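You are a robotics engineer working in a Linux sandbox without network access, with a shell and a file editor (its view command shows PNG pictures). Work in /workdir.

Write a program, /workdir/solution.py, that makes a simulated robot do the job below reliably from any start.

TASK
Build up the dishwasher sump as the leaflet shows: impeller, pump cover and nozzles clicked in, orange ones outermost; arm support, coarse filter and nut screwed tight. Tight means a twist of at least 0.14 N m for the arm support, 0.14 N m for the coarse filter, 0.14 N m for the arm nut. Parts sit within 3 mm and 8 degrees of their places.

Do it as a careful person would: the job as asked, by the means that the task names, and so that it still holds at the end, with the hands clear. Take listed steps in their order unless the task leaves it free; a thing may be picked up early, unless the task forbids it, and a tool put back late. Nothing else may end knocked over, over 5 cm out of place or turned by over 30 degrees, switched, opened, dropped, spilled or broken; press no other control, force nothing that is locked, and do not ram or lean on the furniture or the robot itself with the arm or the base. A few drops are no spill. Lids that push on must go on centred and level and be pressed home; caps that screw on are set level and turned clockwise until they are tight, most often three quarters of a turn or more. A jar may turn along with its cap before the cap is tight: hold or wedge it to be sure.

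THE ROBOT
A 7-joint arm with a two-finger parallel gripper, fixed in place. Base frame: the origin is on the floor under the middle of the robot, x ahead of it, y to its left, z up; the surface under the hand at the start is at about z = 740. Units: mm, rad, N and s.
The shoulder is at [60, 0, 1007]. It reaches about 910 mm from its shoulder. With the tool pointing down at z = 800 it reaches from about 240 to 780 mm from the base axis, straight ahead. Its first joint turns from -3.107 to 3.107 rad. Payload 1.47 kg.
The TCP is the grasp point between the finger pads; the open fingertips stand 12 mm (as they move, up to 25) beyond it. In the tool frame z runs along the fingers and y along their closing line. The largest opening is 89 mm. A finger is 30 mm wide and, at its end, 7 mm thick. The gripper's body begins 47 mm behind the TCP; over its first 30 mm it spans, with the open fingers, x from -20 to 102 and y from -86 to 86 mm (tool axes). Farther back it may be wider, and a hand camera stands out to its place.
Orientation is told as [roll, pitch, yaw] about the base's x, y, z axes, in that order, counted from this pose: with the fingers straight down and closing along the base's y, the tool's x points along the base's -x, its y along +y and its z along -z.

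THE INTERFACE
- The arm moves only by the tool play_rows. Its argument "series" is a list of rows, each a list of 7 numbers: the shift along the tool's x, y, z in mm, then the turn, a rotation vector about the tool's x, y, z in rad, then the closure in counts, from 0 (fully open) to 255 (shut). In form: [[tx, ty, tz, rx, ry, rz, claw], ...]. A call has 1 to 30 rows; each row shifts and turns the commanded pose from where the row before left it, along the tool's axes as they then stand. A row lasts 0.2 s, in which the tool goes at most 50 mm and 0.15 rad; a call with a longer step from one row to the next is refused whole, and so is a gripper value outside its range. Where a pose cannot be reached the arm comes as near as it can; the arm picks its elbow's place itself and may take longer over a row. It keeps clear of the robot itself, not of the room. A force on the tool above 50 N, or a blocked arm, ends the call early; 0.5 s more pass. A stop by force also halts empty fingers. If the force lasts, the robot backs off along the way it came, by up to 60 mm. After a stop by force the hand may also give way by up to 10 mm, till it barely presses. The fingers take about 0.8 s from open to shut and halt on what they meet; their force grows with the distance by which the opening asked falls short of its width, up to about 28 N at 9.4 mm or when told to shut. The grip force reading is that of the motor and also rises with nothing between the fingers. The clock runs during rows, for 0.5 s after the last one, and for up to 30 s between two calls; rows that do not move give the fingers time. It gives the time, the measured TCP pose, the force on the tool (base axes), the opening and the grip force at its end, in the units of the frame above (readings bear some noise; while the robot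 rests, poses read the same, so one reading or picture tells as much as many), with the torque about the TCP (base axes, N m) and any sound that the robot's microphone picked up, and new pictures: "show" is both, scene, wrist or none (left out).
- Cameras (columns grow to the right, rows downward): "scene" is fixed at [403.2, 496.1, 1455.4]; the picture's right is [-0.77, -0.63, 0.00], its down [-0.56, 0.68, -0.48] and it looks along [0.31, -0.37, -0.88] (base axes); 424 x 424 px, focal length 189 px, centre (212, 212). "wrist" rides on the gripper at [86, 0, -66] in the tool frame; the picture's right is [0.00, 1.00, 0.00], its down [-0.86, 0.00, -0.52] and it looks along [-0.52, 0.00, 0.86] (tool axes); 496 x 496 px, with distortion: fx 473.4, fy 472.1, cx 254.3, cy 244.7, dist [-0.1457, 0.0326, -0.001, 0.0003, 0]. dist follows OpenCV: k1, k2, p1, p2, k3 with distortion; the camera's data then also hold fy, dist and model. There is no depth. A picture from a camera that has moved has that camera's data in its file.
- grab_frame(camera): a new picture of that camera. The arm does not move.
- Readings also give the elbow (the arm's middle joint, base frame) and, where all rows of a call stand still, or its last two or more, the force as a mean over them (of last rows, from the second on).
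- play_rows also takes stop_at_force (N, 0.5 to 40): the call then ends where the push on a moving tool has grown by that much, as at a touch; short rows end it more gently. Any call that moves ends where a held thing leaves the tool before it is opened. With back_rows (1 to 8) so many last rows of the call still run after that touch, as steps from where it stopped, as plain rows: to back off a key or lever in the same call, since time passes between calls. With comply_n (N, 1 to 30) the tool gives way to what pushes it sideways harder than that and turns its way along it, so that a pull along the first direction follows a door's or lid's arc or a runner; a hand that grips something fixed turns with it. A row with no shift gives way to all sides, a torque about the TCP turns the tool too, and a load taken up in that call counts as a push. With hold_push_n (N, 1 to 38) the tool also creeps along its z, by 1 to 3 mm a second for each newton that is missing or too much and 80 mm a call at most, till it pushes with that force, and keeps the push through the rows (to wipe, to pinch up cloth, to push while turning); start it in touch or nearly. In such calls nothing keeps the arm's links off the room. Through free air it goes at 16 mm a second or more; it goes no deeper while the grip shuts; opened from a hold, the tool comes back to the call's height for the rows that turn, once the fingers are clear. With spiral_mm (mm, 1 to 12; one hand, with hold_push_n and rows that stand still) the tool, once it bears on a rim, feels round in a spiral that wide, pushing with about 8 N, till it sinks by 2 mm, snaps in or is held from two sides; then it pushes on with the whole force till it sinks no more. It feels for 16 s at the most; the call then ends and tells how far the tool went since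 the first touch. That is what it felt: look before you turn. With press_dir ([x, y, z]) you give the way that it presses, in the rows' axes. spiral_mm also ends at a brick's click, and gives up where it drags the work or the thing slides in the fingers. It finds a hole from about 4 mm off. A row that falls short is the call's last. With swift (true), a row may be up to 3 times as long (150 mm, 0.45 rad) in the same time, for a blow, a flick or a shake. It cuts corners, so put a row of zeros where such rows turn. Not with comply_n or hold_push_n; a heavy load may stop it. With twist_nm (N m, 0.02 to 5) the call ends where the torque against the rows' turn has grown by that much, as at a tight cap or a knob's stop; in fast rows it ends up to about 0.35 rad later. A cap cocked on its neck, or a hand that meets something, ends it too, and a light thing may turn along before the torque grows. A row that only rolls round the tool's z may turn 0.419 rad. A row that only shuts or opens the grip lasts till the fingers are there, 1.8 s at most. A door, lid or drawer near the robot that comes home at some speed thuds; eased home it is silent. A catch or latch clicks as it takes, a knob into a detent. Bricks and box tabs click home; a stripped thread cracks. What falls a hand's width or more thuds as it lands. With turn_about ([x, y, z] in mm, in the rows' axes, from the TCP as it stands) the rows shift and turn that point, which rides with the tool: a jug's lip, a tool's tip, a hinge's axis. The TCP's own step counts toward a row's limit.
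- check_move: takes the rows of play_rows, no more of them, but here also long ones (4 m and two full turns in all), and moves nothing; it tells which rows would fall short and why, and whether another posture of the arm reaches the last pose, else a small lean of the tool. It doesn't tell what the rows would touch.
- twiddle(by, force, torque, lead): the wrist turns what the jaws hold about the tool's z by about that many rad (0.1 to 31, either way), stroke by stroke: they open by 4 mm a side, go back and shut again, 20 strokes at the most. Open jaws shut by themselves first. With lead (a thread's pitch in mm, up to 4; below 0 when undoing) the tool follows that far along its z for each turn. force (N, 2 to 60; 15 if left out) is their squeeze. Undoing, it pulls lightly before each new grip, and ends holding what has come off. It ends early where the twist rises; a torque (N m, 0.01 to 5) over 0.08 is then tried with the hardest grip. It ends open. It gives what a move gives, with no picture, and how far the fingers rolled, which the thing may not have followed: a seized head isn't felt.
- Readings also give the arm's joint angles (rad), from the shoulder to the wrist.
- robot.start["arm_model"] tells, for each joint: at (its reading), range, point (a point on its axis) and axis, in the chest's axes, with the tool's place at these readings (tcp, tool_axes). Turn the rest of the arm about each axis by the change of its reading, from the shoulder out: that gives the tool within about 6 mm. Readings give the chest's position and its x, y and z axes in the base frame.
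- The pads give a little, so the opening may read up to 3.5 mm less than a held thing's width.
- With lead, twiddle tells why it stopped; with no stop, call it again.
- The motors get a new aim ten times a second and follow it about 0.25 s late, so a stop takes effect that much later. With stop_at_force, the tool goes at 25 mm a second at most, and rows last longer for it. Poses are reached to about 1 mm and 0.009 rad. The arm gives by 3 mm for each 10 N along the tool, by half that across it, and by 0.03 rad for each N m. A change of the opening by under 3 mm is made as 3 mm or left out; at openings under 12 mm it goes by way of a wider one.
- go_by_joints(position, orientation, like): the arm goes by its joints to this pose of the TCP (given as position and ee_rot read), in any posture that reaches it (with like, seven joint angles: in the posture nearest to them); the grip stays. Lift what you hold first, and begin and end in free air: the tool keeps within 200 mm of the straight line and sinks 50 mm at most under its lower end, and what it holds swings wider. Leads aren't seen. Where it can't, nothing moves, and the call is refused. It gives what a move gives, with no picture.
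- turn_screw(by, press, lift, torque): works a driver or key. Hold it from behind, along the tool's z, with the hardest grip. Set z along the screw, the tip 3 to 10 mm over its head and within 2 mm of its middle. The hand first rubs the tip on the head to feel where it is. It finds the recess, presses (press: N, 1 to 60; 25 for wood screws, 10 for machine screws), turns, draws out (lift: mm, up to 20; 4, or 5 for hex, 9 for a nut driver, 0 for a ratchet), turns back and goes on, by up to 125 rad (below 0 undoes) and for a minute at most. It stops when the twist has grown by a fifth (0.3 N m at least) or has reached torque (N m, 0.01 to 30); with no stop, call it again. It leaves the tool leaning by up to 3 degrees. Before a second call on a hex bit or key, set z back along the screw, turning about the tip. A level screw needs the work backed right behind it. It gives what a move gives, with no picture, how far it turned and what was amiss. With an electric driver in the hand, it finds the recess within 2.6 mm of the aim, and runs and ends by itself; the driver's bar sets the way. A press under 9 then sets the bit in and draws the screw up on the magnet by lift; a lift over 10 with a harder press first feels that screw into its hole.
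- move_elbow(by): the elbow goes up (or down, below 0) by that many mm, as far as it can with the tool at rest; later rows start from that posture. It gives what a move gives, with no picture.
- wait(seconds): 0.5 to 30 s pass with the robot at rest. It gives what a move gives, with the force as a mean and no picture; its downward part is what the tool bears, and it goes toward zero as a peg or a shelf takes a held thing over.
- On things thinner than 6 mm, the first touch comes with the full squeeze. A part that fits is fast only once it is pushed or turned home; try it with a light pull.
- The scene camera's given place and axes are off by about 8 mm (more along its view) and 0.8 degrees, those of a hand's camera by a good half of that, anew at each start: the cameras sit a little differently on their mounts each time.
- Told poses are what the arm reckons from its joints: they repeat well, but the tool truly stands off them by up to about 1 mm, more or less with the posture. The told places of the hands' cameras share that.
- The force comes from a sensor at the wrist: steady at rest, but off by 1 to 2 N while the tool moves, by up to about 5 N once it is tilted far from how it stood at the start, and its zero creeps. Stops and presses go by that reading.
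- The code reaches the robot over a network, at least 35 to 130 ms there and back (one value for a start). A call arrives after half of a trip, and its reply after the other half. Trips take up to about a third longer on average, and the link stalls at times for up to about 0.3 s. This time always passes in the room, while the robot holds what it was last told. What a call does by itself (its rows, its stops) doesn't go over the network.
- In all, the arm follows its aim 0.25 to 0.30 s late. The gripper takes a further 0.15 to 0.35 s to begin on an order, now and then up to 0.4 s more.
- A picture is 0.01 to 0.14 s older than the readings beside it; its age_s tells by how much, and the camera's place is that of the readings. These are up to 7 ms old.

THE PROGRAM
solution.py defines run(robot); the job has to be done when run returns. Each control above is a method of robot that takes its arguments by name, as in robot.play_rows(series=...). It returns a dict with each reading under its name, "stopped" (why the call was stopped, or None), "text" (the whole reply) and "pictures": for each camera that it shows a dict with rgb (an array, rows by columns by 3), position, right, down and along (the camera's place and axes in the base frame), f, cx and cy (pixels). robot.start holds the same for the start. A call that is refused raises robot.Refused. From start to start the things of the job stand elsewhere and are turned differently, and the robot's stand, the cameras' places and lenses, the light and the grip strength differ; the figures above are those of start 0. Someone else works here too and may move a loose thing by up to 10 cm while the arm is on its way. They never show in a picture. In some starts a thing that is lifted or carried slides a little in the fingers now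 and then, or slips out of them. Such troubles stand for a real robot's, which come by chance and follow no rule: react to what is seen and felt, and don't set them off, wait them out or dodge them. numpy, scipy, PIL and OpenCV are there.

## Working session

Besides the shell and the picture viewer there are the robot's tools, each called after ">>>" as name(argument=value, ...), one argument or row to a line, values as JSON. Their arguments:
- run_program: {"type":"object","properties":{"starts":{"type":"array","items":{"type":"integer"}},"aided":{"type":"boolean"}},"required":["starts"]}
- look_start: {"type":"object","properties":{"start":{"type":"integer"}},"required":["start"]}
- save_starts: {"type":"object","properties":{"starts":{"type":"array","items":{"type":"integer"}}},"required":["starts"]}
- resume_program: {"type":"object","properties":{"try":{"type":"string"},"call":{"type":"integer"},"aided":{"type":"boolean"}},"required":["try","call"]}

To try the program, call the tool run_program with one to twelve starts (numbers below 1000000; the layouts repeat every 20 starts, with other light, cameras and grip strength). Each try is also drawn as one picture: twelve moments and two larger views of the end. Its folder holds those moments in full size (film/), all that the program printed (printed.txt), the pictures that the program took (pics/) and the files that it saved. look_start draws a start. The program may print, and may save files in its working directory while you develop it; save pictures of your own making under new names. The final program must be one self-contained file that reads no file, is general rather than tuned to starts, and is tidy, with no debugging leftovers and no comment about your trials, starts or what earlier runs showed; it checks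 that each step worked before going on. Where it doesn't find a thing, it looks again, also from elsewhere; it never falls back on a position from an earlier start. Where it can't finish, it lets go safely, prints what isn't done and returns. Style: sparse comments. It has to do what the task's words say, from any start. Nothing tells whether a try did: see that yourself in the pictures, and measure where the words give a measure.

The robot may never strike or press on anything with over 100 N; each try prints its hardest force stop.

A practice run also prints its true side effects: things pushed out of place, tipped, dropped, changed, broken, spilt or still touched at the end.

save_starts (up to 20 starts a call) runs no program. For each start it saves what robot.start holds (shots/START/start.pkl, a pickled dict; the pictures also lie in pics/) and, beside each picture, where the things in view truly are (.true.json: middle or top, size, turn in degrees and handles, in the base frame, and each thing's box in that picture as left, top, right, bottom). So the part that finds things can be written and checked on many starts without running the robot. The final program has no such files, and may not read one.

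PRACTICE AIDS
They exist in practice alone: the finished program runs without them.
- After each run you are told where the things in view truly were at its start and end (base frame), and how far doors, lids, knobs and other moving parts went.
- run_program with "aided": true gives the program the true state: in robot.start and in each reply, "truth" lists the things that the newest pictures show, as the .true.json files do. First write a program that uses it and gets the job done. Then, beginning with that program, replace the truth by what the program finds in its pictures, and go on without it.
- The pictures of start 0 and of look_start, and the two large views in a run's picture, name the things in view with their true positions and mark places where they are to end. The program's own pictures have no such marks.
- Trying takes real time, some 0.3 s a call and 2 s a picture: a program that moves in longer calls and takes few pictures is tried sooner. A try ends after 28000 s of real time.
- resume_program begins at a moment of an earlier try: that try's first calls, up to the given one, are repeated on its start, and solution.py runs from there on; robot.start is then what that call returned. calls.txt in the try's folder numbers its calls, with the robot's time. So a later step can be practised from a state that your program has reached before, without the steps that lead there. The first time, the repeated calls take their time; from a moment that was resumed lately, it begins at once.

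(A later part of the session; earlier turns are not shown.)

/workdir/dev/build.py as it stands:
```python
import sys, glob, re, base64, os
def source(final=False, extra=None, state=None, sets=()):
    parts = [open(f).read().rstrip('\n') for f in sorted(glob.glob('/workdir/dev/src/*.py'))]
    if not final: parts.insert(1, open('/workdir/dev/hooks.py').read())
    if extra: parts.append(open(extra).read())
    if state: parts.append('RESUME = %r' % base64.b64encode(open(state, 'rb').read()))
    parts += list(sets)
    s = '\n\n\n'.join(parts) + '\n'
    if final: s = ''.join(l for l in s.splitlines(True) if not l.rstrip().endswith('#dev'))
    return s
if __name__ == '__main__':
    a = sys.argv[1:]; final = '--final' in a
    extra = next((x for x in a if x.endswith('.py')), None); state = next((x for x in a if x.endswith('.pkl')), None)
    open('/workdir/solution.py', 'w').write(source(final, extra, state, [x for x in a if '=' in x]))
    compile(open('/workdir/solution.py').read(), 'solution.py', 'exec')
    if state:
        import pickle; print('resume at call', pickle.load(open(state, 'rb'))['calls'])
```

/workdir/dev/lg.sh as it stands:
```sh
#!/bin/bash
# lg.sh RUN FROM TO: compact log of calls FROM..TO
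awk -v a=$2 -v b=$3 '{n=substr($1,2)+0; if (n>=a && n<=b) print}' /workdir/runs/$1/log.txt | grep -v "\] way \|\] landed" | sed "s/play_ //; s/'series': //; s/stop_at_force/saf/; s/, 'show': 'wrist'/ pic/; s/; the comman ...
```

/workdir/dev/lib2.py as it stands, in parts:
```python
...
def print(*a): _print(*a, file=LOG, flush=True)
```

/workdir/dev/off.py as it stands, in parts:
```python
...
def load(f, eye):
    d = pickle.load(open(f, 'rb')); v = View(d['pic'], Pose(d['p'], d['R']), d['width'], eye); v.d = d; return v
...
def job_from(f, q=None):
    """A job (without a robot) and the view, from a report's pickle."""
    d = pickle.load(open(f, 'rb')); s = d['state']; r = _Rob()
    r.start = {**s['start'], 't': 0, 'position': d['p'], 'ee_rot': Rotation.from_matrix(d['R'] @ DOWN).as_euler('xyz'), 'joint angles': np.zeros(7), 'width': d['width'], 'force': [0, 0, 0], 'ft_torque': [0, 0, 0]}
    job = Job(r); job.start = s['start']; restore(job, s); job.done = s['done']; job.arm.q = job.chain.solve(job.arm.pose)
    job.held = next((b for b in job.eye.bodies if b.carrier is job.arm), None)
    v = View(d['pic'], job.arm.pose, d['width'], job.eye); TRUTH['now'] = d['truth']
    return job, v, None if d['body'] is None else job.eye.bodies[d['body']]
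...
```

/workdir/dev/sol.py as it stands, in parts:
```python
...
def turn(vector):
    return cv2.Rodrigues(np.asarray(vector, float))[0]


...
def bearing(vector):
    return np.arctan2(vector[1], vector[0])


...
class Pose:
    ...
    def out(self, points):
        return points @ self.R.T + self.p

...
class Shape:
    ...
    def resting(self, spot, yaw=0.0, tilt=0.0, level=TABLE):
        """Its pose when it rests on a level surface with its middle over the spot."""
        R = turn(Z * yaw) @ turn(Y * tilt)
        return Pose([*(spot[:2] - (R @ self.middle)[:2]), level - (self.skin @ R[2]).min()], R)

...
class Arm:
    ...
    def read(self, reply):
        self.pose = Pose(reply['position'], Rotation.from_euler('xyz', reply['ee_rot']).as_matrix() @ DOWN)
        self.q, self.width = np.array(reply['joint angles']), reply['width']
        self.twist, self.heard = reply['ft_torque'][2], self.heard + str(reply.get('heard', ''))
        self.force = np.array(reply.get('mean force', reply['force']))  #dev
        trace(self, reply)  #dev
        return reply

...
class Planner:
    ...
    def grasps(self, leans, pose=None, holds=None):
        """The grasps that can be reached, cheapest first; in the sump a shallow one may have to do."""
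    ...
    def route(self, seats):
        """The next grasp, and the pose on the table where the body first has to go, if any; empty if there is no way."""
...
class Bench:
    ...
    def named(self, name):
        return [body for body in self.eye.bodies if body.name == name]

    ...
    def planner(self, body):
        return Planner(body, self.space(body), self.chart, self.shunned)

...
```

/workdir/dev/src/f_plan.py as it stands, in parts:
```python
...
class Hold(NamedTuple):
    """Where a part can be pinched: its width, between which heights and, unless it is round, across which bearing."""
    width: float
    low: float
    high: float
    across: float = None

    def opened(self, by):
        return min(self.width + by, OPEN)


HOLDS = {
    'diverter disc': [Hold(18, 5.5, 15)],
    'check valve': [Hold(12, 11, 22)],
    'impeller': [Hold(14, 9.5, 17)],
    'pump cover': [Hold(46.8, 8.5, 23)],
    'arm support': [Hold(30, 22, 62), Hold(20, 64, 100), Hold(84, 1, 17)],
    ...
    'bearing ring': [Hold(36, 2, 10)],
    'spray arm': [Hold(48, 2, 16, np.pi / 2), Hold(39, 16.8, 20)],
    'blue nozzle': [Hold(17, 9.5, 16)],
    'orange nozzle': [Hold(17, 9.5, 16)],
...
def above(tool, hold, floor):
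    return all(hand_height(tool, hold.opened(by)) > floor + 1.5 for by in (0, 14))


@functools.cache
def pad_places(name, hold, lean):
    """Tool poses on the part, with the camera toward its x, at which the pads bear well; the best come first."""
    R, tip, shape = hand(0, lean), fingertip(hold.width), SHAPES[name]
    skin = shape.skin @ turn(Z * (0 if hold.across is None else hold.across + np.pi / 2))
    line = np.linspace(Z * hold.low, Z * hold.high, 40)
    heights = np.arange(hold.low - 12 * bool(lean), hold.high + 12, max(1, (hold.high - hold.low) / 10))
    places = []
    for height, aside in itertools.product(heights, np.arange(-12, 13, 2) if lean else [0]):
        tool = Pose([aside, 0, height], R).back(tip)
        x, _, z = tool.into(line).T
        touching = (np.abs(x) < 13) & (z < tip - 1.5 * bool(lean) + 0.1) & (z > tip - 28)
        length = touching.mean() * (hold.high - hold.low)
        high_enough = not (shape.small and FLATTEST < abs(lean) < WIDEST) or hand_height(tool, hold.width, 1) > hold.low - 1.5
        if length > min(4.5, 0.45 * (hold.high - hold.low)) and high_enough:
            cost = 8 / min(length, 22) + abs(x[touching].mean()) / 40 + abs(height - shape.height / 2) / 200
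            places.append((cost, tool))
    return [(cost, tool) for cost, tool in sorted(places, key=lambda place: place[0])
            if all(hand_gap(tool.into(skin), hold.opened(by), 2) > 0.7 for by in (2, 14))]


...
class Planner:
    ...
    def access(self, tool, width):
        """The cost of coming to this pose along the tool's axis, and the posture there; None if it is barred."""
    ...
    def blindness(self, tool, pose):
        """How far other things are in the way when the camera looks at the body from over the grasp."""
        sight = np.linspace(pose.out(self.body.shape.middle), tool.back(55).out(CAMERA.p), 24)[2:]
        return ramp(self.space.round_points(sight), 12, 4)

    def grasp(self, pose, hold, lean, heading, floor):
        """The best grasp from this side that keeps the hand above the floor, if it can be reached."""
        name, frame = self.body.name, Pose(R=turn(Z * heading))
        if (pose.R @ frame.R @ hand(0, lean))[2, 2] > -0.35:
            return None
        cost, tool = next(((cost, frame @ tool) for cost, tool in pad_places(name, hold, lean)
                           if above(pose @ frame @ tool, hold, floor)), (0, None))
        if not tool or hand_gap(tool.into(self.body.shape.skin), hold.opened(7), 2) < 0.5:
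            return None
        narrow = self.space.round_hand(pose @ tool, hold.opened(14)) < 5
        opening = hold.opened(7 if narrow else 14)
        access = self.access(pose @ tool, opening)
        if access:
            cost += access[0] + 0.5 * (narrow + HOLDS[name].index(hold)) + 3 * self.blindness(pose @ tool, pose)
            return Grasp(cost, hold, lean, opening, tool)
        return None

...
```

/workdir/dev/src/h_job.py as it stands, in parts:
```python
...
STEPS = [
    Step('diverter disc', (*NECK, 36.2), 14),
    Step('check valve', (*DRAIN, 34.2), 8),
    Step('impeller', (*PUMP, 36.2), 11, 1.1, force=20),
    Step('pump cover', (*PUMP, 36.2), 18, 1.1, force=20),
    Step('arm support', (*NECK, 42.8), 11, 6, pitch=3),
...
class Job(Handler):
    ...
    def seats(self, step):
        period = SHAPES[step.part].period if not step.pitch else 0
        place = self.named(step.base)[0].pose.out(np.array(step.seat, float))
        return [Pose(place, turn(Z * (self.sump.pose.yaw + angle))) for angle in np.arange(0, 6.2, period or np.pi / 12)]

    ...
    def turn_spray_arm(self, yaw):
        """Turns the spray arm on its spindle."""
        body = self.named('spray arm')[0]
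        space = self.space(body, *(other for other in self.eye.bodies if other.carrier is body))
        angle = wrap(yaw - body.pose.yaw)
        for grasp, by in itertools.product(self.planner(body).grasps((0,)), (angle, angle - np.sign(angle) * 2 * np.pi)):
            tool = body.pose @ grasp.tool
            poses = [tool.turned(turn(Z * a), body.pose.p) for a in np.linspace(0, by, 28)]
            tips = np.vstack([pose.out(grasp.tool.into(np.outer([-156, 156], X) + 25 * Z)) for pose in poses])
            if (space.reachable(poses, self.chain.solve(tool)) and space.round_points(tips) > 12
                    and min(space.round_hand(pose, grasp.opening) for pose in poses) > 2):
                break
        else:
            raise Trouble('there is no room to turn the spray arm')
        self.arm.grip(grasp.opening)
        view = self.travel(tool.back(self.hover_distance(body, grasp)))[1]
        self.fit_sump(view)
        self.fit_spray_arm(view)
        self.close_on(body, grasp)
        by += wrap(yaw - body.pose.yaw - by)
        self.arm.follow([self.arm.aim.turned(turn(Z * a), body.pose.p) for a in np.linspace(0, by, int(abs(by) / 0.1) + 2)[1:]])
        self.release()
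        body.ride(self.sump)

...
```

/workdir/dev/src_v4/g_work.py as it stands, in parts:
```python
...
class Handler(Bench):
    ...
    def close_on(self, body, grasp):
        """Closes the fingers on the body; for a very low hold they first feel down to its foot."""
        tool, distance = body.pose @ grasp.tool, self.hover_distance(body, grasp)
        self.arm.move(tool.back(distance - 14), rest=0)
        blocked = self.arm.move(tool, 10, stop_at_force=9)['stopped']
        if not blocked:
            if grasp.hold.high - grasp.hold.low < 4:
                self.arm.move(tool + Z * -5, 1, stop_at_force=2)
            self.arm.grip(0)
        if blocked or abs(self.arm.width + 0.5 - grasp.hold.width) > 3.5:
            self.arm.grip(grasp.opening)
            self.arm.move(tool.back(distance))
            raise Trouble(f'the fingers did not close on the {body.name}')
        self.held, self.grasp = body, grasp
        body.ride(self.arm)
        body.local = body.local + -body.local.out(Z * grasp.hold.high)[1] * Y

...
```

```bash
cd /workdir/dev && cp -r src src_v5 && python3 - <<'E'
import re
p='src/f_plan.py'; s=open(p).read()
s=s.replace('''    """Where a part can be pinched: its width, between which heights and, unless it is round, across which bearing."""
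    width: float
    low: float
    high: float
    across: float = None
''','''    """Where a part can be pinched: its width, between which heights, across which bearing, how far along its x."""
    width: float
    low: float
    high: float
    across: float = None
    along: float = 0.0
''')
s=s.replace('''    'spray arm': [Hold(48, 2, 16, np.pi / 2), Hold(39, 16.8, 20)],
''','''    'spray arm': [Hold(48, 2, 16, np.pi / 2), Hold(39, 16.8, 20),
                  *(Hold(50 - 0.148 * abs(x), 2, 16, np.pi / 2, x) for x in (70, -70, 135, -135))],
''')
s=s.replace('''def pad_places(name, hold, lean):
    """Tool poses on the part, with the camera toward its x, at which the pads bear well; the best come first."""''','''def pad_places(name, hold, lean, heading):
    """Tool poses at which the pads bear well, in axes at the hold whose x is the heading; the best come first."""''')
s=s.replace('''    skin = shape.skin @ turn(Z * (0 if hold.across is None else hold.across + np.pi / 2))
''','''    skin = (shape.skin - X * hold.along) @ turn(Z * heading)
''')
s=s.replace('''        name, frame = self.body.name, Pose(R=turn(Z * heading))
''','''        name, frame = self.body.name, Pose(X * hold.along, turn(Z * heading))
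''')
s=s.replace('''        cost, tool = next(((cost, frame @ tool) for cost, tool in pad_places(name, hold, lean)
                           if above(pose @ frame @ tool, hold, floor)), (0, None))
''','''        places = pad_places(name, hold, lean, 0 if hold.across is None else heading)
        cost, tool = next(((cost, frame @ tool) for cost, tool in places if above(pose @ frame @ tool, hold, floor)), (0, None))
''')
s=s.replace('''            cost += access[0] + 0.5 * (narrow + HOLDS[name].index(hold)) + 3 * self.blindness(pose @ tool, pose)
''','''            cost += access[0] + 0.5 * (narrow + HOLDS[name].index(hold)) + 3 * self.blindness(pose @ tool, pose)
''')
open(p,'w').write(s)
p='src/g_work.py'; s=open(p).read()
s=s.replace('''body.local.out(Z * grasp.hold.high)[1] * Y''','''body.local.out(X * grasp.hold.along + Z * grasp.hold.high)[1] * Y''')
open(p,'w').write(s)
E
cat off.py | head -60; cat t57.py | head -50; ls ../runs/030_start158 | head -30; sed -n 262,276p ../runs/030_start158/calls.txt | cut -c1-200
```

```text
import sys, glob, json, time; sys.path.insert(0, '/workdir/dev')
import build, os; open('/workdir/dev/sol%d.tmp' % os.getpid(), 'w').write(build.source()); os.replace('/workdir/dev/sol%d.tmp' % os.getpid(), '/workdir/dev/sol.py')
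from sol import *
import sol
from mont import mont
def load(f, eye):
    d = pickle.load(open(f, 'rb')); v = View(d['pic'], Pose(d['p'], d['R']), d['width'], eye); v.d = d; return v
def fitsize(im, s):
    f = s / max(im.shape[:2]); return cv2.resize(im, None, fx=f, fy=f, interpolation=cv2.INTER_AREA if f < 1 else cv2.INTER_CUBIC)
NAMES = {'dishwasher sump': 'sump', 'pump impeller': 'impeller'}
MOUNTS = pickle.load(open('/workdir/tmp/mounts.pkl', 'rb'))
def scene(d):
    eye = Eye(); eye.mount = Pose(*MOUNTS[d]); eye.calibrated = True
    T = json.load(open(d + '/truth.json'))
    for t in T: t['name'] = NAMES.get(t['name'], t['name'])
    return eye, T, [load(f, eye) for f in sorted(glob.glob(d + '/v*.pkl'))]
DIRS = sorted(glob.glob('/workdir/runs/01[01]_start*'))
class _Rob:
    class Refused(Exception): pass
def job_from(f, q=None):
    """A job (without a robot) and the view, from a report's pickle."""
    d = pickle.load(open(f, 'rb')); s = d['state']; r = _Rob()
    r.start = {**s['start'], 't': 0, 'position': d['p'], 'ee_rot': Rotation.from_matrix(d['R'] @ DOWN).as_euler('xyz'), 'joint angles': np.zeros(7), 'width': d['width'], 'force': [0, 0, 0], 'ft_torque': [0, 0, 0]}
    job = Job(r); job.start = s['start']; restore(job, s); job.done = s['done']; job.arm.q = job.chain.solve(job.arm.pose)
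    job.held = next((b for b in job.eye.bodies if b.carrier is job.arm), None)
    v = View(d['pic'], job.arm.pose, d['width'], job.eye); TRUTH['now'] = d['truth']
    return job, v, None if d['body'] is None else job.eye.bodies[d['body']]
def pic_views(run, eye, first=1, count=12, width=88.8):
    out = []
    for f in sorted(glob.glob(run + '/pics/*_wrist.json'))[first:first + count]:
        j = json.load(open(f)); pic = dict(j); pic['rgb'] = cv2.imread(f[:-4] + 'png')[..., ::-1].copy()
        cam = Pose(j['position'], Rotation.from_matrix(np.array([j['right'], j['down'], j['along']]).T).as_matrix())
        out.append(View(pic, cam @ CAMERA.inverse(), width, eye))
    return out
from t55 import *
for f in ['029_start135/s115', '029_start138/s157', '029_start138/s166', '029_start138/s170', '029_start139/s041']:
    job, views, sets, d = load_scan('/workdir/runs/%s.pkl' % f); step = STEPS[job.done]; t = truth_mid(job, d, d['name'])
    scan = Scan(job.eye, job.wood, step.part); sp = scan.spots(job.sump, views)[0]; near = [vs for vs, m in sets[1:] if norm((m - sp)[:2]) < 20]
    b = scan.body; b.pose, m = scan.at_spot(sp, near[0] if near else views); job.eye.bodies.append(b); t0 = time.time()
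    r = job.planner(b).route(job.seats(step))
    print(f, b.name, '%.2f' % m, job.sump.pose.into(b.middle), 'tilt %.0f' % np.degrees(between(b.pose.axis, Z)), r and (round(r[0].cost, 1), round(np.degrees(r[0].lean)), r[1] and r[1].p), '%.0fs' % (time.time() - t0), flush=True)
calls.txt
film
film.png
log.txt
o001.pkl
o001_measure_diverterdisc.jpg
o002.pkl
o002_still_diverterdisc.jpg
o003.pkl
o003_sunk_diverterdisc.jpg
o004.pkl
o004_slid_diverterdisc.jpg
o005.pkl
o005_base_sump.jpg
o006.pkl
o006_here_diverterdisc.jpg
o007.pkl
o007_there_diverterdisc.jpg
o008.pkl
o008_seated_diverterdisc.jpg
o009.pkl
o009_measure_diverterdisc.jpg
o010.pkl
o010_still_diverterdisc.jpg
o011.pkl
o011_sunk_diverterdisc.jpg
o012.pkl
o012_slid_diverterdisc.jpg
o013.pkl
o013_base_sump.jpg
262 635.0 s play_rows
263 637.3 s play_rows
264 639.2 s play_rows
265 641.0 s play_rows
266 642.3 s play_rows
267 644.3 s play_rows
268 645.5 s go_by_joints
269 646.7 s play_rows
270 648.4 s play_rows
271 653.9 s play_rows
272 655.3 s play_rows
273 659.1 s play_rows
274 660.8 s play_rows
```

```bash
cd /workdir/dev && python3 - <<'E'
p='src/h_job.py'; s=open(p).read()
s=s.replace('''        for grasp, by in itertools.product(self.planner(body).grasps((0,)), (angle, angle - np.sign(angle) * 2 * np.pi)):
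''','''        grasps = self.planner(body).grasps((0,), holds=[hold for hold in HOLDS[body.name] if not hold.along])
        for grasp, by in itertools.product(grasps, (angle, angle - np.sign(angle) * 2 * np.pi)):
''')
open(p,'w').write(s)
E
cat > t60.py <<'E'
from off import *
f = sorted(glob.glob('/workdir/runs/030_start158/o0*.pkl'))[-1]
job, v, b = job_from(f); step = STEPS[9]
arm = job.named('spray arm')[0]
for spot, yaw in ((358, 42), 93), ((362, 24), 91), ((372, 24), 91), ((380, 0), 95), ((600, 24), 91), ((345, 49), 89):
    arm.pose = arm.shape.resting(np.array(spot, float), np.radians(yaw), 0, job.level); t0 = time.time()
    r = job.planner(arm).route(job.seats(step))
    print(spot, r and (r[0].hold, round(r[0].cost, 1), round(np.degrees(r[0].lean)), r[1] and r[1].p), '%.0fs' % (time.time() - t0), flush=True)
s = pickle.load(open('/workdir/runs/030_start158/state09.pkl', 'rb'))
P = arm.shape.resting(np.array([357.5, 41.5]), np.radians(93), 0, job.level)
s['bodies'] = [(n, P.p, P.R, c) if n == 'spray arm' else (n, p, R, c) for n, p, R, c in s['bodies']]
s['calls'] = 272; s['aim'] = None; s['claw'] = 100
pickle.dump(s, open('/workdir/tmp/s158.pkl', 'wb'))
E
sed -i 's/job.done, job.arm.aim, job.arm.claw = s\[.done.\], Pose(\*s\[.aim.\]), s\[.claw.\]/job.done, job.arm.aim, job.arm.claw = s["done"], Pose(*s["aim"]) if s["aim"] else job.arm.pose, s["claw"]/' hooks.py; grep -n 'job.done, job.arm.aim' hooks.py | cut -c1-150; OMP_NUM_THREADS=1 OPENBLAS_NUM_THREADS=1 python3 t60.py
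```

```text
85:    job.done, job.arm.aim, job.arm.claw = s["done"], Pose(*s["aim"]) if s["aim"] else job.arm.pose, s["claw"]; _CALLS[0] = s['calls']; _N[0] = s['n
(358, 42) (Hold(width=30.02, low=2, high=16, across=1.5707963267948966, along=135), np.float64(3.4), -20, array([ 401.39, -343.45,  739.36])) 7s
(362, 24) (Hold(width=30.02, low=2, high=16, across=1.5707963267948966, along=135), np.float64(6.1), 40, array([ 401.39, -343.45,  739.36])) 1s
(372, 24) (Hold(width=30.02, low=2, high=16, across=1.5707963267948966, along=135), np.float64(6.9), 60, array([ 401.39, -343.45,  739.36])) 1s
(380, 0) (Hold(width=30.02, low=2, high=16, across=1.5707963267948966, along=-135), np.float64(7.3), 20, array([ 401.39, -343.45,  739.36])) 1s
(600, 24) (Hold(width=39, low=16.8, high=20, across=None, along=0.0), np.float64(3.6), 0, array([ 421.39, -343.45,  739.36])) 1s
(345, 49) (Hold(width=30.02, low=2, high=16, across=1.5707963267948966, along=135), np.float64(3.4), -10, array([ 401.39, -343.45,  739.36])) 1s
```

```bash
cd /workdir/dev && python3 build.py ../tmp/s158.pkl PROBE=True STOP_AT=10
```

```text
resume at call 272
```

>>> resume_program(
  try="030_start158",
  call=272,
  aided=true,
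)

```text
start 158: the program crashed; ended at 997 s after 127 calls; force stops 0; side effects: none; picture: runs/031_start158/film.png
truly, at the start (base frame, mm): dishwasher sump middle [480.0, 24.0, 776.0], turned 91.0 degrees; diverter disc middle [486.0, -457.0, 748.0], turned 167.0 degrees; filter screen middle [527.0, 368.0, 748.0], turned -87.0 degrees; fine filter middle [626.0, -214.0, 783.0], turned 176.0 degrees; bearing ring middle [386.0, 421.0, 745.0], turned -76.0 degrees; spray arm middle [345.0, 50.0, 750.0], turned 89.0 degrees; pump impeller middle [381.0, -442.0, 749.0], turned -42.0 degrees; pump cover middle [325.0, -192.0, 752.0], turned -156.0 degrees; arm support middle [600.0, -362.0, 765.0], turned 129.0 degrees; coarse filter middle [451.0, -287.0, 774.0], turned -91.0 degrees; orange nozzle middle [324.0, 445.0, 749.0], turned 155.0 degrees; blue nozzle middle [628.0, 150.0, 749.0], turned 133.0 degrees; orange nozzle middle [406.0, 231.0, 749.0], turned 163.0 degrees; nozzle holder middle [348.0, 315.0, 745.0], turned -90.0 degrees
truly, at the end (base frame, mm): dishwasher sump middle [460.0, 13.0, 776.0], turned 81.0 degrees; filter screen middle [460.0, 13.0, 814.0], turned 81.0 degrees; fine filter middle [450.0, -56.0, 787.0], turned 167.0 degrees; spray arm middle [470.0, 78.0, 866.0], turned 81.0 degrees; arm support middle [470.0, 77.0, 839.0], turned 57.0 degrees; coarse filter middle [449.0, -56.0, 799.0], turned -62.0 degrees; blue nozzle middle [628.0, 150.0, 749.0], turned 133.0 degrees; blue nozzle middle [280.0, 38.0, 749.0], turned -62.0 degrees; orange nozzle middle [406.0, 231.0, 749.0], turned 163.0 degrees; nozzle holder middle [348.0, 315.0, 745.0], turned -90.0 degrees; sump leaflet middle [770.0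, 210.0, 873.0], turned -88.0 degrees
Traceback (most recent call last):
  File "solution.py", line 2023, in run
    job.work()
    ~~~~~~~~^^
  File "solution.py", line 2004, in work
    checkpoint(self)  #dev
    ~~~~~~~~~~^^^^^^
  File "solution.py", line 170, in checkpoint
    if job.done >= STOP_AT: raise KeyError('stop')
                            ^^^^^^^^^^^^^^^^^^^^^^
KeyError: 'stop'
```

```bash
cd /workdir; bash dev/lg.sh 031_start158 272 312 | cut -c1-250; grep -E "TROUBLE|LOST|route|search|SCAN" runs/031_start158/log.txt | cut -c1-220
```

```text
[272 655] === STEP 9 spray arm after call 272 cpu 1
[272 655] route spray arm [357.5 41.5 749.36] Hold(width=30.02, low=2, high=16, across=1.5707963267948966, along=135) -20.0 3.460297622288981 [ 401.39 -343.45 739.36]
[273 664] . {1} p [380.5, 80.4, 1036.0] F [ 0.1 -0.4 -0.3] T [0.06, 0.0, 0.02] w 44.5 
[274 668] . {13 pic} p [349.8, 196.8, 811.8] F [-0.2 -0.3 -0.9] T [0.04, -0.04, 0.02] w 44.5 
[274 668] measure #84 spray arm share 0.79 tool [-0.83 -0.17 0.3 ] rot [ 0.18 -0. 0.51] ERR [-0.63 -1.39 -0.64] tilt 0.0/0.0 yaw 92.5/93.0
[275 669] . {1} p [350.8, 191.2, 798.2] F [-0.6 -0.5 -0.3] T [0.04, -0.07, 0.04] w 44.5 
[276 671] . {6, 'saf': 9} p [351.7, 180.0, 769.1] F [-0.3 -0.4 -0.5] T [0.05, -0.07, 0.04] w 44.5 
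[277 673] . {1} p [351.7, 180.0, 769.2] F [-0.4 -0.5 -0.4] T [0.02, -0.02, -0.01] w 30.4 
[278 674] . {1 pic} p [351.7, 180.0, 769.2] F [-0.4 -0.5 -0.4] T [0.04, -0.06, 0.01] w 30.4 
[278 674] closed #85 spray arm share 0.78 tool [ 0.19 -0.64 -0.07] rot [0. 0. 0.] ERR [-0.99 -1.2 -0.64] tilt 0.0/0.0 yaw 92.5/93.0
[279 675] . {3} p [351.4, 179.9, 808.8] F [-0.4 -0.4 -1.4] T [0.06, -0.04, 0.01] w 30.4 
[279 675] unwind [ 0.16 0.03 0.53 2.51 -0.38 0.86 -0.63]
[280 677] . {5} p [351.5, 180.3, 908.5] F [-0.6 -0.5 -1. ] T [0.08, -0.05, 0.02] w 30.4 
[281 679] . go_by [ 0.55 -0.03 -0. 1.75 0. 1.42 -1.06] p [459.5, 246.5, 1079.5] F [-1.5 0.3 -1. ] T [-0.04, 0.31, -0.22] w 29.5 
[282 684] . {24 pic} p [425.9, -480.9, 804.0] F [-0.2 -0.2 -0.9] T [0.02, 0.08, 0.07] w 34.7 
[282 684] still #86 spray arm share 0.14 tool [2.23 0.09 0. ] rot [-0.14 0. -0.4 ] ERR [-6.52 30.22 12.72] tilt 0.3/8.0 yaw -79.4/-81.0
[282 684] sunk #87 spray arm share 0.28 tool [ 7.82 0.02 17.94] rot [-0.07 8.81 -0.24] ERR [-6.61 30.92 -6.05] tilt 9.1/8.0 yaw -79.5/-81.0
[282 684] slid #88 spray arm share 0.34 tool [ 8.95 1.27 -4.23] rot [-0.08 11.53 -0.31] ERR [-6.34 22.38 14.48] tilt 11.8/8.0 yaw -79.5/-81.0
[282 684] load [np.float64(0.07), np.float64(-0.4), np.float64(-0.13)]
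[283 686] . {1} p [424.7, -478.9, 781.9] F [ 0.3 -0.3 -0.8] T [0.06, 0.01, 0.0] w 34.7 
[284 687] . {8, 'saf': 3} p [424.8, -479.0, 774.5] F [ 0.6 -0.4 0. ] T [0.06, 0.03, 0.01] w 34.4 STOP in row 5: 
[284 687] put down [ 0.2 -0.21 4.13]
[285 688] . {1} p [424.8, -479.0, 774.5] F [ 0.2 -0.2 -0.3] T [0.03, 0.01, 0.0] w 40.3 
[286 690] . {3} p [426.9, -493.8, 816.4] F [ 0. -0.1 -0.6] T [0.03, -0.01, -0.01] w 40.3 
[286 690] route spray arm [ 401.39 -343.45 749.36] Hold(width=48, low=2, high=16, across=1.5707963267948966, along=0.0) 0.0 0.9690869160100913 None
[287 691] . {1} p [426.8, -493.7, 816.7] F [ 0.1 -0.1 -0.6] T [0.05, 0.01, 0.0] w 62.5 
[288 693] . {6 pic} p [401.0, -343.1, 809.1] F [-0.4 0.1 -0.4] T [0.0, 0.0, 0.0] w 62.5 
[288 693] measure #89 spray arm share 0.24 tool [-5.64 -0.08 0.02] rot [0.01 0. 1.83] ERR [-8.51 35.12 -0.64] tilt 0.0/0.0 yaw -81.8/-82.0
[289 696] . {7 pic} p [336.1, -336.3, 1023.2] F [-0.8 0.1 0.1] T [0.03, -0.07, 0.04] w 62.5 
[290 697] . {4 pic} p [394.1, -278.8, 1023.5] F [ 0.3 -0. -0.2] T [0.03, -0.02, 0.04] w 62.5 
[290 697] search spray arm 2 [ 408.2 -373.43 749.36]
[290 697] route spray arm [ 408.2 -373.43 749.36] Hold(width=48, low=2, high=16, across=1.5707963267948966, along=0.0) 0.0 0.9690289344697336 None
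[291 699] . {1} p [393.9, -279.0, 1023.5] F [-0.1 -0.3 -0.2] T [0.06, -0.03, 0.05] w 62.5 
[292 701] . {9 pic} p [408.3, -373.7, 809.1] F [ 0.4 -0.5 -0.8] T [0.0, 0.01, 0.01] w 62.5 
[292 701] measure #90 spray arm share 0.76 tool [-0.25 -0.34 -0. ] rot [ 0. -0. 0.04] ERR [-0.5 -0.13 -0.64] tilt 0.0/0.0 yaw 98.2/-82.0
[293 702] . {1} p [408.1, -372.8, 795.6] F [ 0.3 -0.1 -0.7] T [0.02, 0.04, 0.0] w 62.5 
[294 705] . {6, 'saf': 9} p [408.3, -372.9, 764.5] F [ 0.2 -0.4 -0.3] T [0.05, 0.0, 0.01] w 62.5 
[295 707] . {1} p [408.3, -372.9, 764.6] F [ 0.1 -0.3 -0.2] T [-0.09, 0.02, 0.02] w 48.1 
[296 708] . {1 pic} p [408.3, -372.9, 764.6] F [ 0.2 -0.3 -0.2] T [0.14, 0.0, 0.01] w 48.1 
[296 708] closed #91 spray arm share 0.52 tool [-0.29 0.48 0. ] rot [0. 0. 0.] ERR [-1.18 0.06 -0.64] tilt 0.0/0.0 yaw 98.2/-82.0
[297 709] . {3} p [407.8, -372.9, 804.3] F [-0.2 0. -1.3] T [-0.01, -0.02, -0.01] w 48.1 
[298 716] . {29 pic} p [478.2, 88.2, 947.8] F [ 0. -0. -1.7] T [0.03, 0.05, 0.01] w 48.1 
[298 716] still #92 spray arm share 0.35 tool [-1.45 -0.73 -0. ] rot [ 0. -0. 0.61] ERR [-0.59 -1.94 -0.43] tilt 0.4/0.0 yaw -89.9/91.0
[298 716] sunk #93 spray arm share 0.30 tool [ 0.01 -0.58 -2.19] rot [-0.01 1.86 0.41] ERR [-0.45 -0.49 1.76] tilt 2.1/0.0 yaw -89.7/91.0
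[298 716] slid #94 spray arm share 0.37 tool [-1.95 -0.78 1.07] rot [ 0.01 -1.21 0.28] ERR [-0.65 -2.44 -1.51] tilt 1.0/0.0 yaw -89.5/91.0
[298 716] load [np.float64(0.25), np.float64(0.23), np.float64(0.2)]
[298 716] base #95 sump share 0.12 tool [-0.17 -1.08 0.01] rot [ 0. -0. -0.74] ERR [17.24 10.43 -0.14] tilt 0.0/0.0 yaw 91.6/81.0
[298 716] base #96 sump share 0.13 tool [-0.21 -5.11 0.03] rot [ 0. -0.01 -1.02] ERR [13.21 10.35 -0.14] tilt 0.0/0.0 yaw 91.9/81.0
[298 716] base #97 sump share 0.41 tool [-10.27 -17.52 0.07] rot [-0.02 0.04 8.55] ERR [ 0.91 0.16 -0.14] tilt 0.0/0.0 yaw 82.3/81.0
[299 720] . {15 pic} p [430.0, -19.9, 1023.7] F [ 0. -0.1 -1. ] T [0.0, 0.02, 0.01] w 48.1 
[300 722] . {4 pic} p [424.7, 60.1, 1022.4] F [ 0.2 0.7 -0.7] T [0.0, 0.05, 0.01] w 48.1 
[300 722] search sump 2 []
[301 730] . {17 pic} p [-85.6, 341.1, 1137.8] F [ 0.2 -0.2 -1.3] T [0.0, 0.09, 0.03] w 48.1 
[302 732] . {8 pic} p [155.8, 358.2, 1137.8] F [ 1. 0.3 -1.4] T [-0.03, 0.07, 0.02] w 48.1 
[303 735] . {8 pic} p [357.2, 223.3, 1137.8] F [ 0.9 -0.4 -0.8] T [-0.05, 0.04, 0.01] w 48.1 
[304 737] . {8 pic} p [431.5, -6.5, 1138.1] F [ 0.2 -0.3 -1.1] T [-0.05, 0.04, -0.01] w 48.1 
[305 739] . {8 pic} p [349.2, -234.1, 1138.9] F [-0.1 -0.8 -1.1] T [0.03, 0.06, 0.0] w 48.1 
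[306 742] . {9 pic} p [536.6, -443.0, 1128.6] F [ 0.7 -0.7 -0.8] T [0.0, 0.05, 0.0] w 48.1 
[307 744] . {9 pic} p [682.1, -189.3, 1128.5] F [ 0.4 0.5 -0.5] T [0.05, 0.11, 0.01] w 48.1 
[308 747] . {9 pic} p [701.8, 102.1, 1129.2] F [ 0.4 0.5 -0.6] T [0.01, 0.09, 0.02] w 48.1 
[308 747] unwind [ 2.24 -0.78 -1.51 1.49 -1.06 1.2 0.54]
[309 749] . {6} p [524.5, 73.9, 1119.5] F [-0.3 -0.2 -0.6] T [0.0, 0.16, 0.03] w 48.1 
[310 752] . go_by [ 0.16 -0.03 0. 1.75 0. 1.42 -0. ] p [523.8, 73.6, 1079.2] F [ 0.6 0.1 -1.5] T [-0.02, 0.09, 0.01] w 48.1 
[311 754] . {10 pic} p [592.2, 372.7, 1128.3] F [ 0.9 0.8 -0.3] T [-0.04, 0.1, 0.02] w 48.1 
[312 757] . {9 pic} p [375.2, 567.7, 1127.5] F [ 0.2 0.6 -0.7] T [-0.05, 0.13, 0.06] w 48.1 
[272 655] route spray arm [357.5   41.5  749.36] Hold(width=30.02, low=2, high=16, across=1.5707963267948966, along=135) -20.0 3.460297622288981 [ 401.39 -343.45  739.36]
[286 690] route spray arm [ 401.39 -343.45  749.36] Hold(width=48, low=2, high=16, across=1.5707963267948966, along=0.0) 0.0 0.9690869160100913 None
[290 697] search spray arm 2 [ 408.2  -373.43  749.36]
[290 697] route spray arm [ 408.2  -373.43  749.36] Hold(width=48, low=2, high=16, across=1.5707963267948966, along=0.0) 0.0 0.9690289344697336 None
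[300 722] search sump 2 []
[314 762] search sump 12 []
[317 780] search sump 2 []
[331 820] search sump 12 []
[334 838] search sump 2 []
[348 878] search sump 12 []
[348 878] TROUBLE the sump is not where it should be
[356 902] route spray arm [ 401.39 -343.45  749.36] Hold(width=48, low=2, high=16, across=1.5707963267948966, along=0.0) 0.0 0.9483631003145152 None
[358 906] route spray arm [ 394.06 -339.14  749.36] Hold(width=48, low=2, high=16, across=1.5707963267948966, along=0.0) 0.0 0.9508272164738178 None
[368 927] search sump 2 []
[375 949] TROUBLE a move was stopped in row 7: the held thing left the tool; the commanded pose is now the measured one
[376 950] LOST spray arm [ 684.17 -207.64 1116.36]
[381 961] search spray arm 2 [ 665.98 -307.49  749.36]
[381 961] route spray arm [ 665.98 -307.49  749.36] Hold(width=48, low=2, high=16, across=1.5707963267948966, along=0.0) 0.0 0.9472262654628812 None
[385 968] search spray arm 2 [ 666.39 -306.38  749.36]
[385 968] route spray arm [ 666.39 -306.38  749.36] Hold(width=48, low=2, high=16, across=1.5707963267948966, along=0.0) 29.999999999999996 1.5592753800007244 None
```

View /workdir/runs/031_start158/film.png

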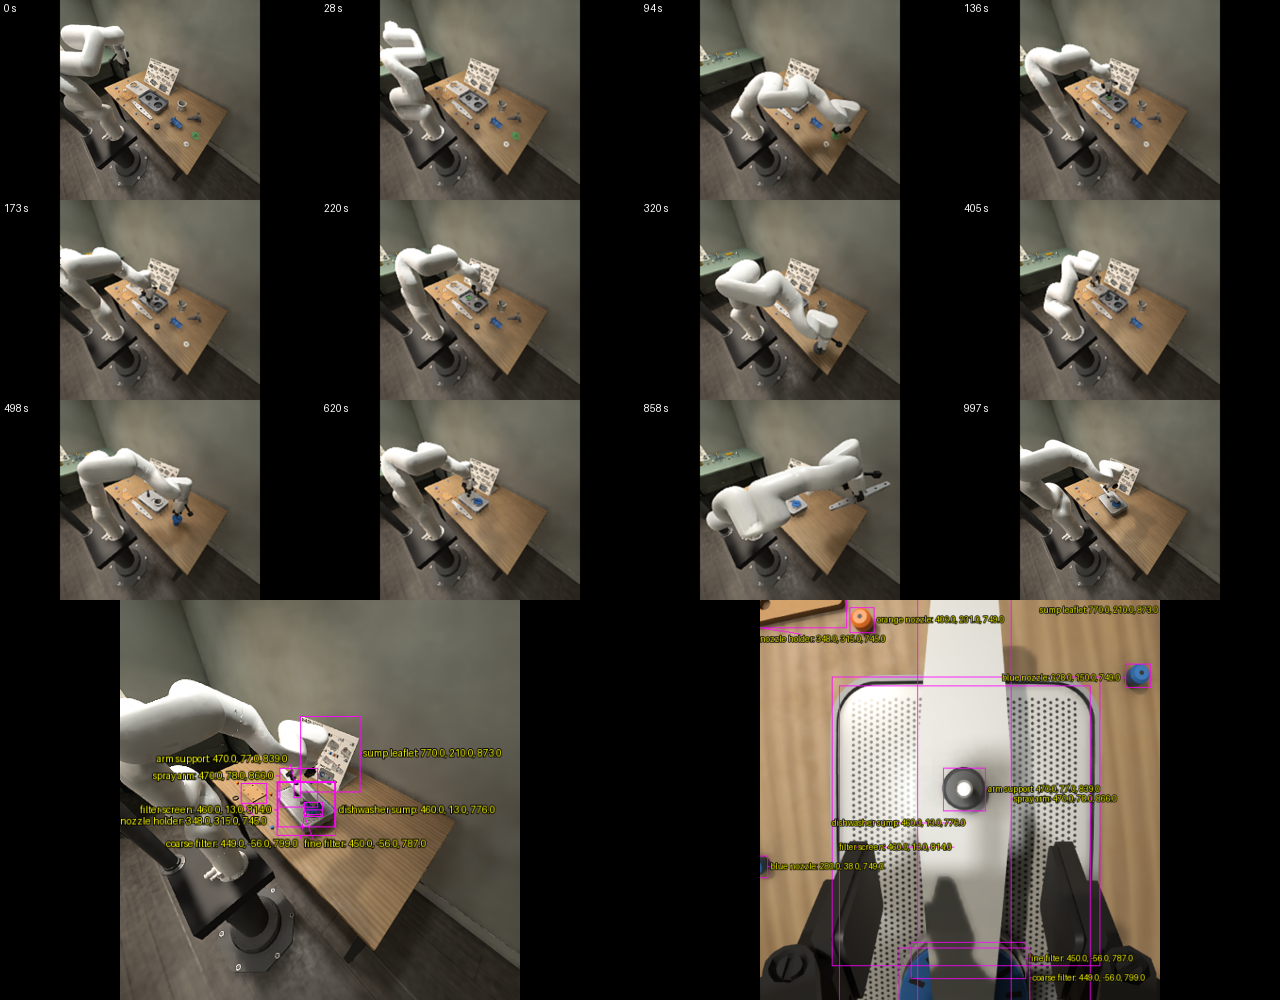

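```bash
cd /workdir/dev; cat src/d_vision.py
```

```text
def slide(direction, spread):
    return np.r_[direction * spread, 0, 0, 0]


def spin(axis, spread):
    return np.r_[0, 0, 0, axis * spread]


def through_box(start, rays, low, high):
    """Where rays enter and leave a box."""
    rays = np.where(np.abs(rays) < 1e-9, 1e-9, rays)
    a, b = (low - start) / rays, (high - start) / rays
    return np.minimum(a, b).max(-1), np.maximum(a, b).min(-1)


class View:
    """A wrist picture, with the hand as it stood."""

    def __init__(self, picture, tool, width, eye):
        self.rgb, self.tool, self.width, self.eye = picture['rgb'], tool, width, eye
        self.picture, self.truth = picture, TRUTH.get('now')  #dev
        axes = np.array([picture['right'], picture['down'], picture['along']]).T
        self.told = Pose(picture['position'], Rotation.from_matrix(axes).as_matrix())
        self.focal = np.array([picture['f'], picture.get('fy', picture['f'])])
        self.centre = np.array([picture['cx'], picture['cy']])
        self.dist = np.array(picture.get('dist', np.zeros(5)), float)
        self.size = np.array(self.rgb.shape[1::-1])
        root = np.sqrt(cv2.GaussianBlur(self.rgb.astype(np.float32), (0, 0), 0.6) + 4)
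        light = root.mean(2)
        self.tones = np.dstack([light, root[..., 0] - root[..., 2], 1.5 * (root[..., 1] - light)])
        self.fields = {}

    @property
    def camera(self):
        return self.told @ self.eye.mount

    def project(self, points, camera=None):
        local = (camera or self.camera).into(points)
        depth = np.maximum(local[..., 2], 1.0)
        x, y = local[..., 0] / depth, local[..., 1] / depth
        k1, k2, p1, p2, k3 = self.dist
        r2 = np.minimum(x * x + y * y, 1.0)
        gain = 1 + r2 * (k1 + r2 * (k2 + r2 * k3)) + 2 * p1 * y + 2 * p2 * x
        return np.stack([x * gain + p2 * r2, y * gain + p1 * r2], -1) * self.focal + self.centre

    def rays(self, pixels):
        ideal = cv2.undistortPoints(((pixels - self.centre) / self.focal).reshape(-1, 1, 2), np.eye(3), self.dist)
        return np.c_[ideal[:, 0], np.ones(len(ideal))] @ self.camera.R.T

    def ground(self, pixels, level):
        rays, eye = self.rays(pixels), self.camera.p
        return eye + rays * ((level - eye[2]) / np.minimum(rays[:, 2:], -0.05))

    def shows(self, points, margin=4):
        """Which points are in the picture and not behind a finger."""
        pixels = self.project(points)
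        shown = np.all((pixels > margin) & (pixels < self.size - 1 - margin), axis=1)
        start, end = self.tool.into(points), self.tool.into(self.camera.p)
        mirror = np.where(start[:, 1:2] < 0, [1, -1, 1], 1)
        for low, high in hand_boxes(self.width)[:4]:
            enter, leave = through_box(start * mirror, (end - start) * mirror, low - 0.7, high + 0.7)
            shown &= (enter > leave) | (leave < 0)
        return shown

    def field(self, blur):
        """Edge directions as doubled angles, and edge strength, blurred."""
        if blur not in self.fields:
            dx, dy = (cv2.Sobel(self.tones, cv2.CV_32F, i, 1 - i, scale=1 / 8) for i in (1, 0))
            along, across = (dx * dx - dy * dy).sum(2), 2 * (dx * dy).sum(2)
            strength = np.hypot(along, across)
            field = np.dstack([along, across, strength]) / (strength + 0.04)[..., None]
            self.fields[blur] = cv2.GaussianBlur(field, (0, 0), blur)
        return self.fields[blur]

    def agreement(self, pixels, normals, blur):
        """How much edge runs across the normals at these pixels, and how much there is in all."""
        field = cv2.remap(self.field(blur), pixels.astype(np.float32), None, cv2.INTER_LINEAR)
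        nx, ny = normals.T
        return field[..., 0] * (nx * nx - ny * ny) + field[..., 1] * 2 * nx * ny, field[..., 2]

    def nearest_edges(self, pixels, normals, spread):
        """The offset along each normal to the likeliest edge, and its strength."""
        reach = np.ceil(2 * spread) + 1.5
        t = np.arange(-reach, reach + 0.01, 0.5)
        grid = pixels[:, None] + normals[:, None] * t[:, None]
        side = normals[:, None, ::-1] * [1, -1]
        profile = sum(cv2.remap(self.tones, (grid + k * side).astype(np.float32), None, cv2.INTER_LINEAR,
                                borderMode=cv2.BORDER_REPLICATE) for k in (-1, 0, 1)) / 3
        slope = norm(profile[:, 2:] - profile[:, :-2], axis=2)
        before, peak, after, t = slope[:, :-2], slope[:, 1:-1], slope[:, 2:], t[2:-2]
        offset = t + 0.25 * (before - after) / np.minimum(before - 2 * peak + after, -1e-6)
        merit = ((peak >= before) & (peak > after)) * np.sqrt(peak) * np.exp(-0.5 * (t / spread) ** 2)
        best = np.arange(len(pixels)), merit.argmax(1)
        found = merit[best] > 0
        return offset[best] * found, peak[best] * found


class Eye:
    """Measures bodies by their edges."""
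    MARCH = np.linspace(0, 1, 44) ** 1.5

    def __init__(self):
        self.mount, self.calibrated = Pose(), False
        self.bodies = []

    def unhidden(self, points, view, blockers):
        shown = view.shows(points)
        eye = view.camera.p
        for shape, pose in blockers:
            index = np.flatnonzero(shown)
            start = pose.into(points[index])
            rays = pose.into(eye) - start
            rays /= norm(rays, axis=1)[:, None]
            enter, leave = through_box(start, rays, shape.low, shape.high)
            enter = np.maximum(enter, 0.8)
            met = enter < leave
            if met.any():
                t = enter[met, None] + (leave - enter)[met, None] * self.MARCH
                shown[index[met]] = ~shape.solid(start[met, None] + rays[met, None] * t[..., None]).any(1)
        return shown

    def outline(self, body, pose, view, most=700):
        """The edges that the view should show of the body and of what is fast on it, in the body's frame."""
        eye = pose.into(view.camera.p)
        edges = body.shape.edges(eye)
        for other in self.bodies:
            if other.carrier is body and other.fast:
                more = other.shape.edges(other.local.into(eye))
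                edges = np.r_[edges, np.c_[other.local.out(more[:, :3]), more[:, 3:] @ other.local.R.T]]
        edges = edges[view.shows(pose.out(edges[:, :3]))]
        edges = edges[np.random.default_rng(0).permutation(len(edges))[:2 * most]]
        blockers = [(body.shape, pose)] + [(other.shape, pose @ other.local if other.carrier is body else other.pose)
                                           for other in self.bodies if other is not body]
        return edges[self.unhidden(pose.out(edges[:, :3]), view, blockers)][:most]

    @staticmethod
    def image(edges, pose, view):
        points = pose.out(edges[:, :3])
        pixels = view.project(points)
        way = view.project(points + 0.3 * edges[:, 3:] @ pose.R.T) - pixels
        return points, pixels, way[:, ::-1] * [1, -1] / (norm(way, axis=1)[:, None] + 1e-9)

    @staticmethod
    def moved(body, pose, move):
        return pose.turned(turn(move[3:]), pose.out(body.shape.middle)) + move[:3]

    def search(self, body, pose, view, moves, keep=3):
        """The best poses on a grid that spans the moves, both ways; coarse grids are searched again more finely."""
        edges = self.outline(body, pose, view, 160)
        if len(edges) < 12:
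            return [pose]
        pixels = view.project(pose.out(edges[:, :3]))
        spans = np.array([10 * norm(view.project(self.moved(body, pose, 0.1 * move).out(edges[:, :3])) - pixels,
                                    axis=1).mean() for move in moves])
        blur = next((b for b in (1, 1.5, 2, 3, 4) if np.prod(2 * spans // (1.6 * b) + 1) < 2000 * keep), 6)
        ticks = [np.linspace(-1, 1, 2 * int(span / (1.6 * blur) + 0.5) + 1) * (span > 0.8 * blur) for span in spans]
        grid = np.array(list(itertools.product(*ticks))) @ moves
        scores = np.zeros(len(grid))
        turns, group = np.unique(grid[:, 3:], axis=0, return_inverse=True)
        for i, vector in enumerate(turns):
            members = np.flatnonzero(group.ravel() == i)
            points, _, normals = self.image(edges, self.moved(body, pose, np.r_[0, 0, 0, vector]), view)
            for chunk in np.array_split(members, len(members) // 2000 + 1):
                scores[chunk] = view.agreement(view.project(points + grid[chunk, None, :3]), normals, blur)[0].sum(1)
        scores = scores.reshape([len(t) for t in ticks])
        peaks = np.flatnonzero(scores == maximum_filter(scores, 3))
        peaks = peaks[np.argsort(-scores.ravel()[peaks])][:keep]
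        poses = [self.moved(body, pose, grid[i]) for i in peaks if i == peaks[0] or scores.flat[i] > 0.7 * scores.max()]
        if blur > 1.5 and keep > 1:
            finer = moves * np.minimum(2.6 * blur / spans, 1)[:, None]
            poses = [self.search(body, near, view, finer, 1)[0] for near in poses]
        return poses

    def refine(self, body, pose, views, moves, spread, calibrate=False):
        """Fits the pose along the moves, and the camera's mount if asked; gives the pose and the share of edges met."""
        count, unknown = len(moves), len(moves) + 6 * calibrate
        nudges = np.diag([5, 5, 5, 0.01, 0.01, 0.01])
        total, outlines, met = np.zeros(unknown), None, []
        for i, sigma in enumerate(np.r_[np.geomspace(spread, 1, 3 + int(spread)), 1, 0.8]):
            if outlines is None or i % 3 == 2:
                outlines = [self.outline(body, pose, view) for view in views]
            H, g, met = 4 * np.eye(unknown), -4 * total, []
            for view, edges in zip(views, outlines):
                if len(edges) < 12:
                    continue
                points, pixels, normals = self.image(edges, pose, view)
                offset, strength = view.nearest_edges(pixels, normals, sigma)
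                shifted = [view.project(self.moved(body, pose, 0.01 * move).out(edges[:, :3])) for move in moves]
                shifted += [view.project(points, view.camera @ Pose(0.01 * n[:3], turn(0.01 * n[3:])))
                            for n in nudges[:6 * calibrate]]
                J = 100 * ((np.array(shifted) - pixels) * normals).sum(2)
                weight = np.minimum(strength / 0.3, 1) ** 2 / (1 + (2 * offset / sigma) ** 2)
                H += J * weight @ J.T
                g += J @ (weight * offset)
                along, everything = view.agreement(pixels[None], normals, 2)
                met.append(ramp(strength, 0.09, 0.24) * np.exp(-0.5 * (offset / 0.8) ** 2)
                           * ramp(along[0] / (everything[0] + 0.01), 0.0, 0.4))
            step = np.linalg.solve(H, g)
            total += step
            pose = self.moved(body, pose, step[:count] @ moves)
            if calibrate:
                nudge = step[count:] @ nudges
                self.mount = self.mount @ Pose(nudge[:3], turn(nudge[3:]))
        return pose, np.concatenate(met).mean() if met else 0.0

    def fit(self, body, views, moves, pose=None, fine=()):
        """The pose within the moves that suits the views best, and the share of edges met there."""
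        starts = self.search(body, pose or body.pose, views[0], np.array(moves))
        fits = [self.refine(body, start, views, np.array([*moves, *fine]), 2.5) for start in starts]
        return max(fits, key=lambda fit: fit[1])
```

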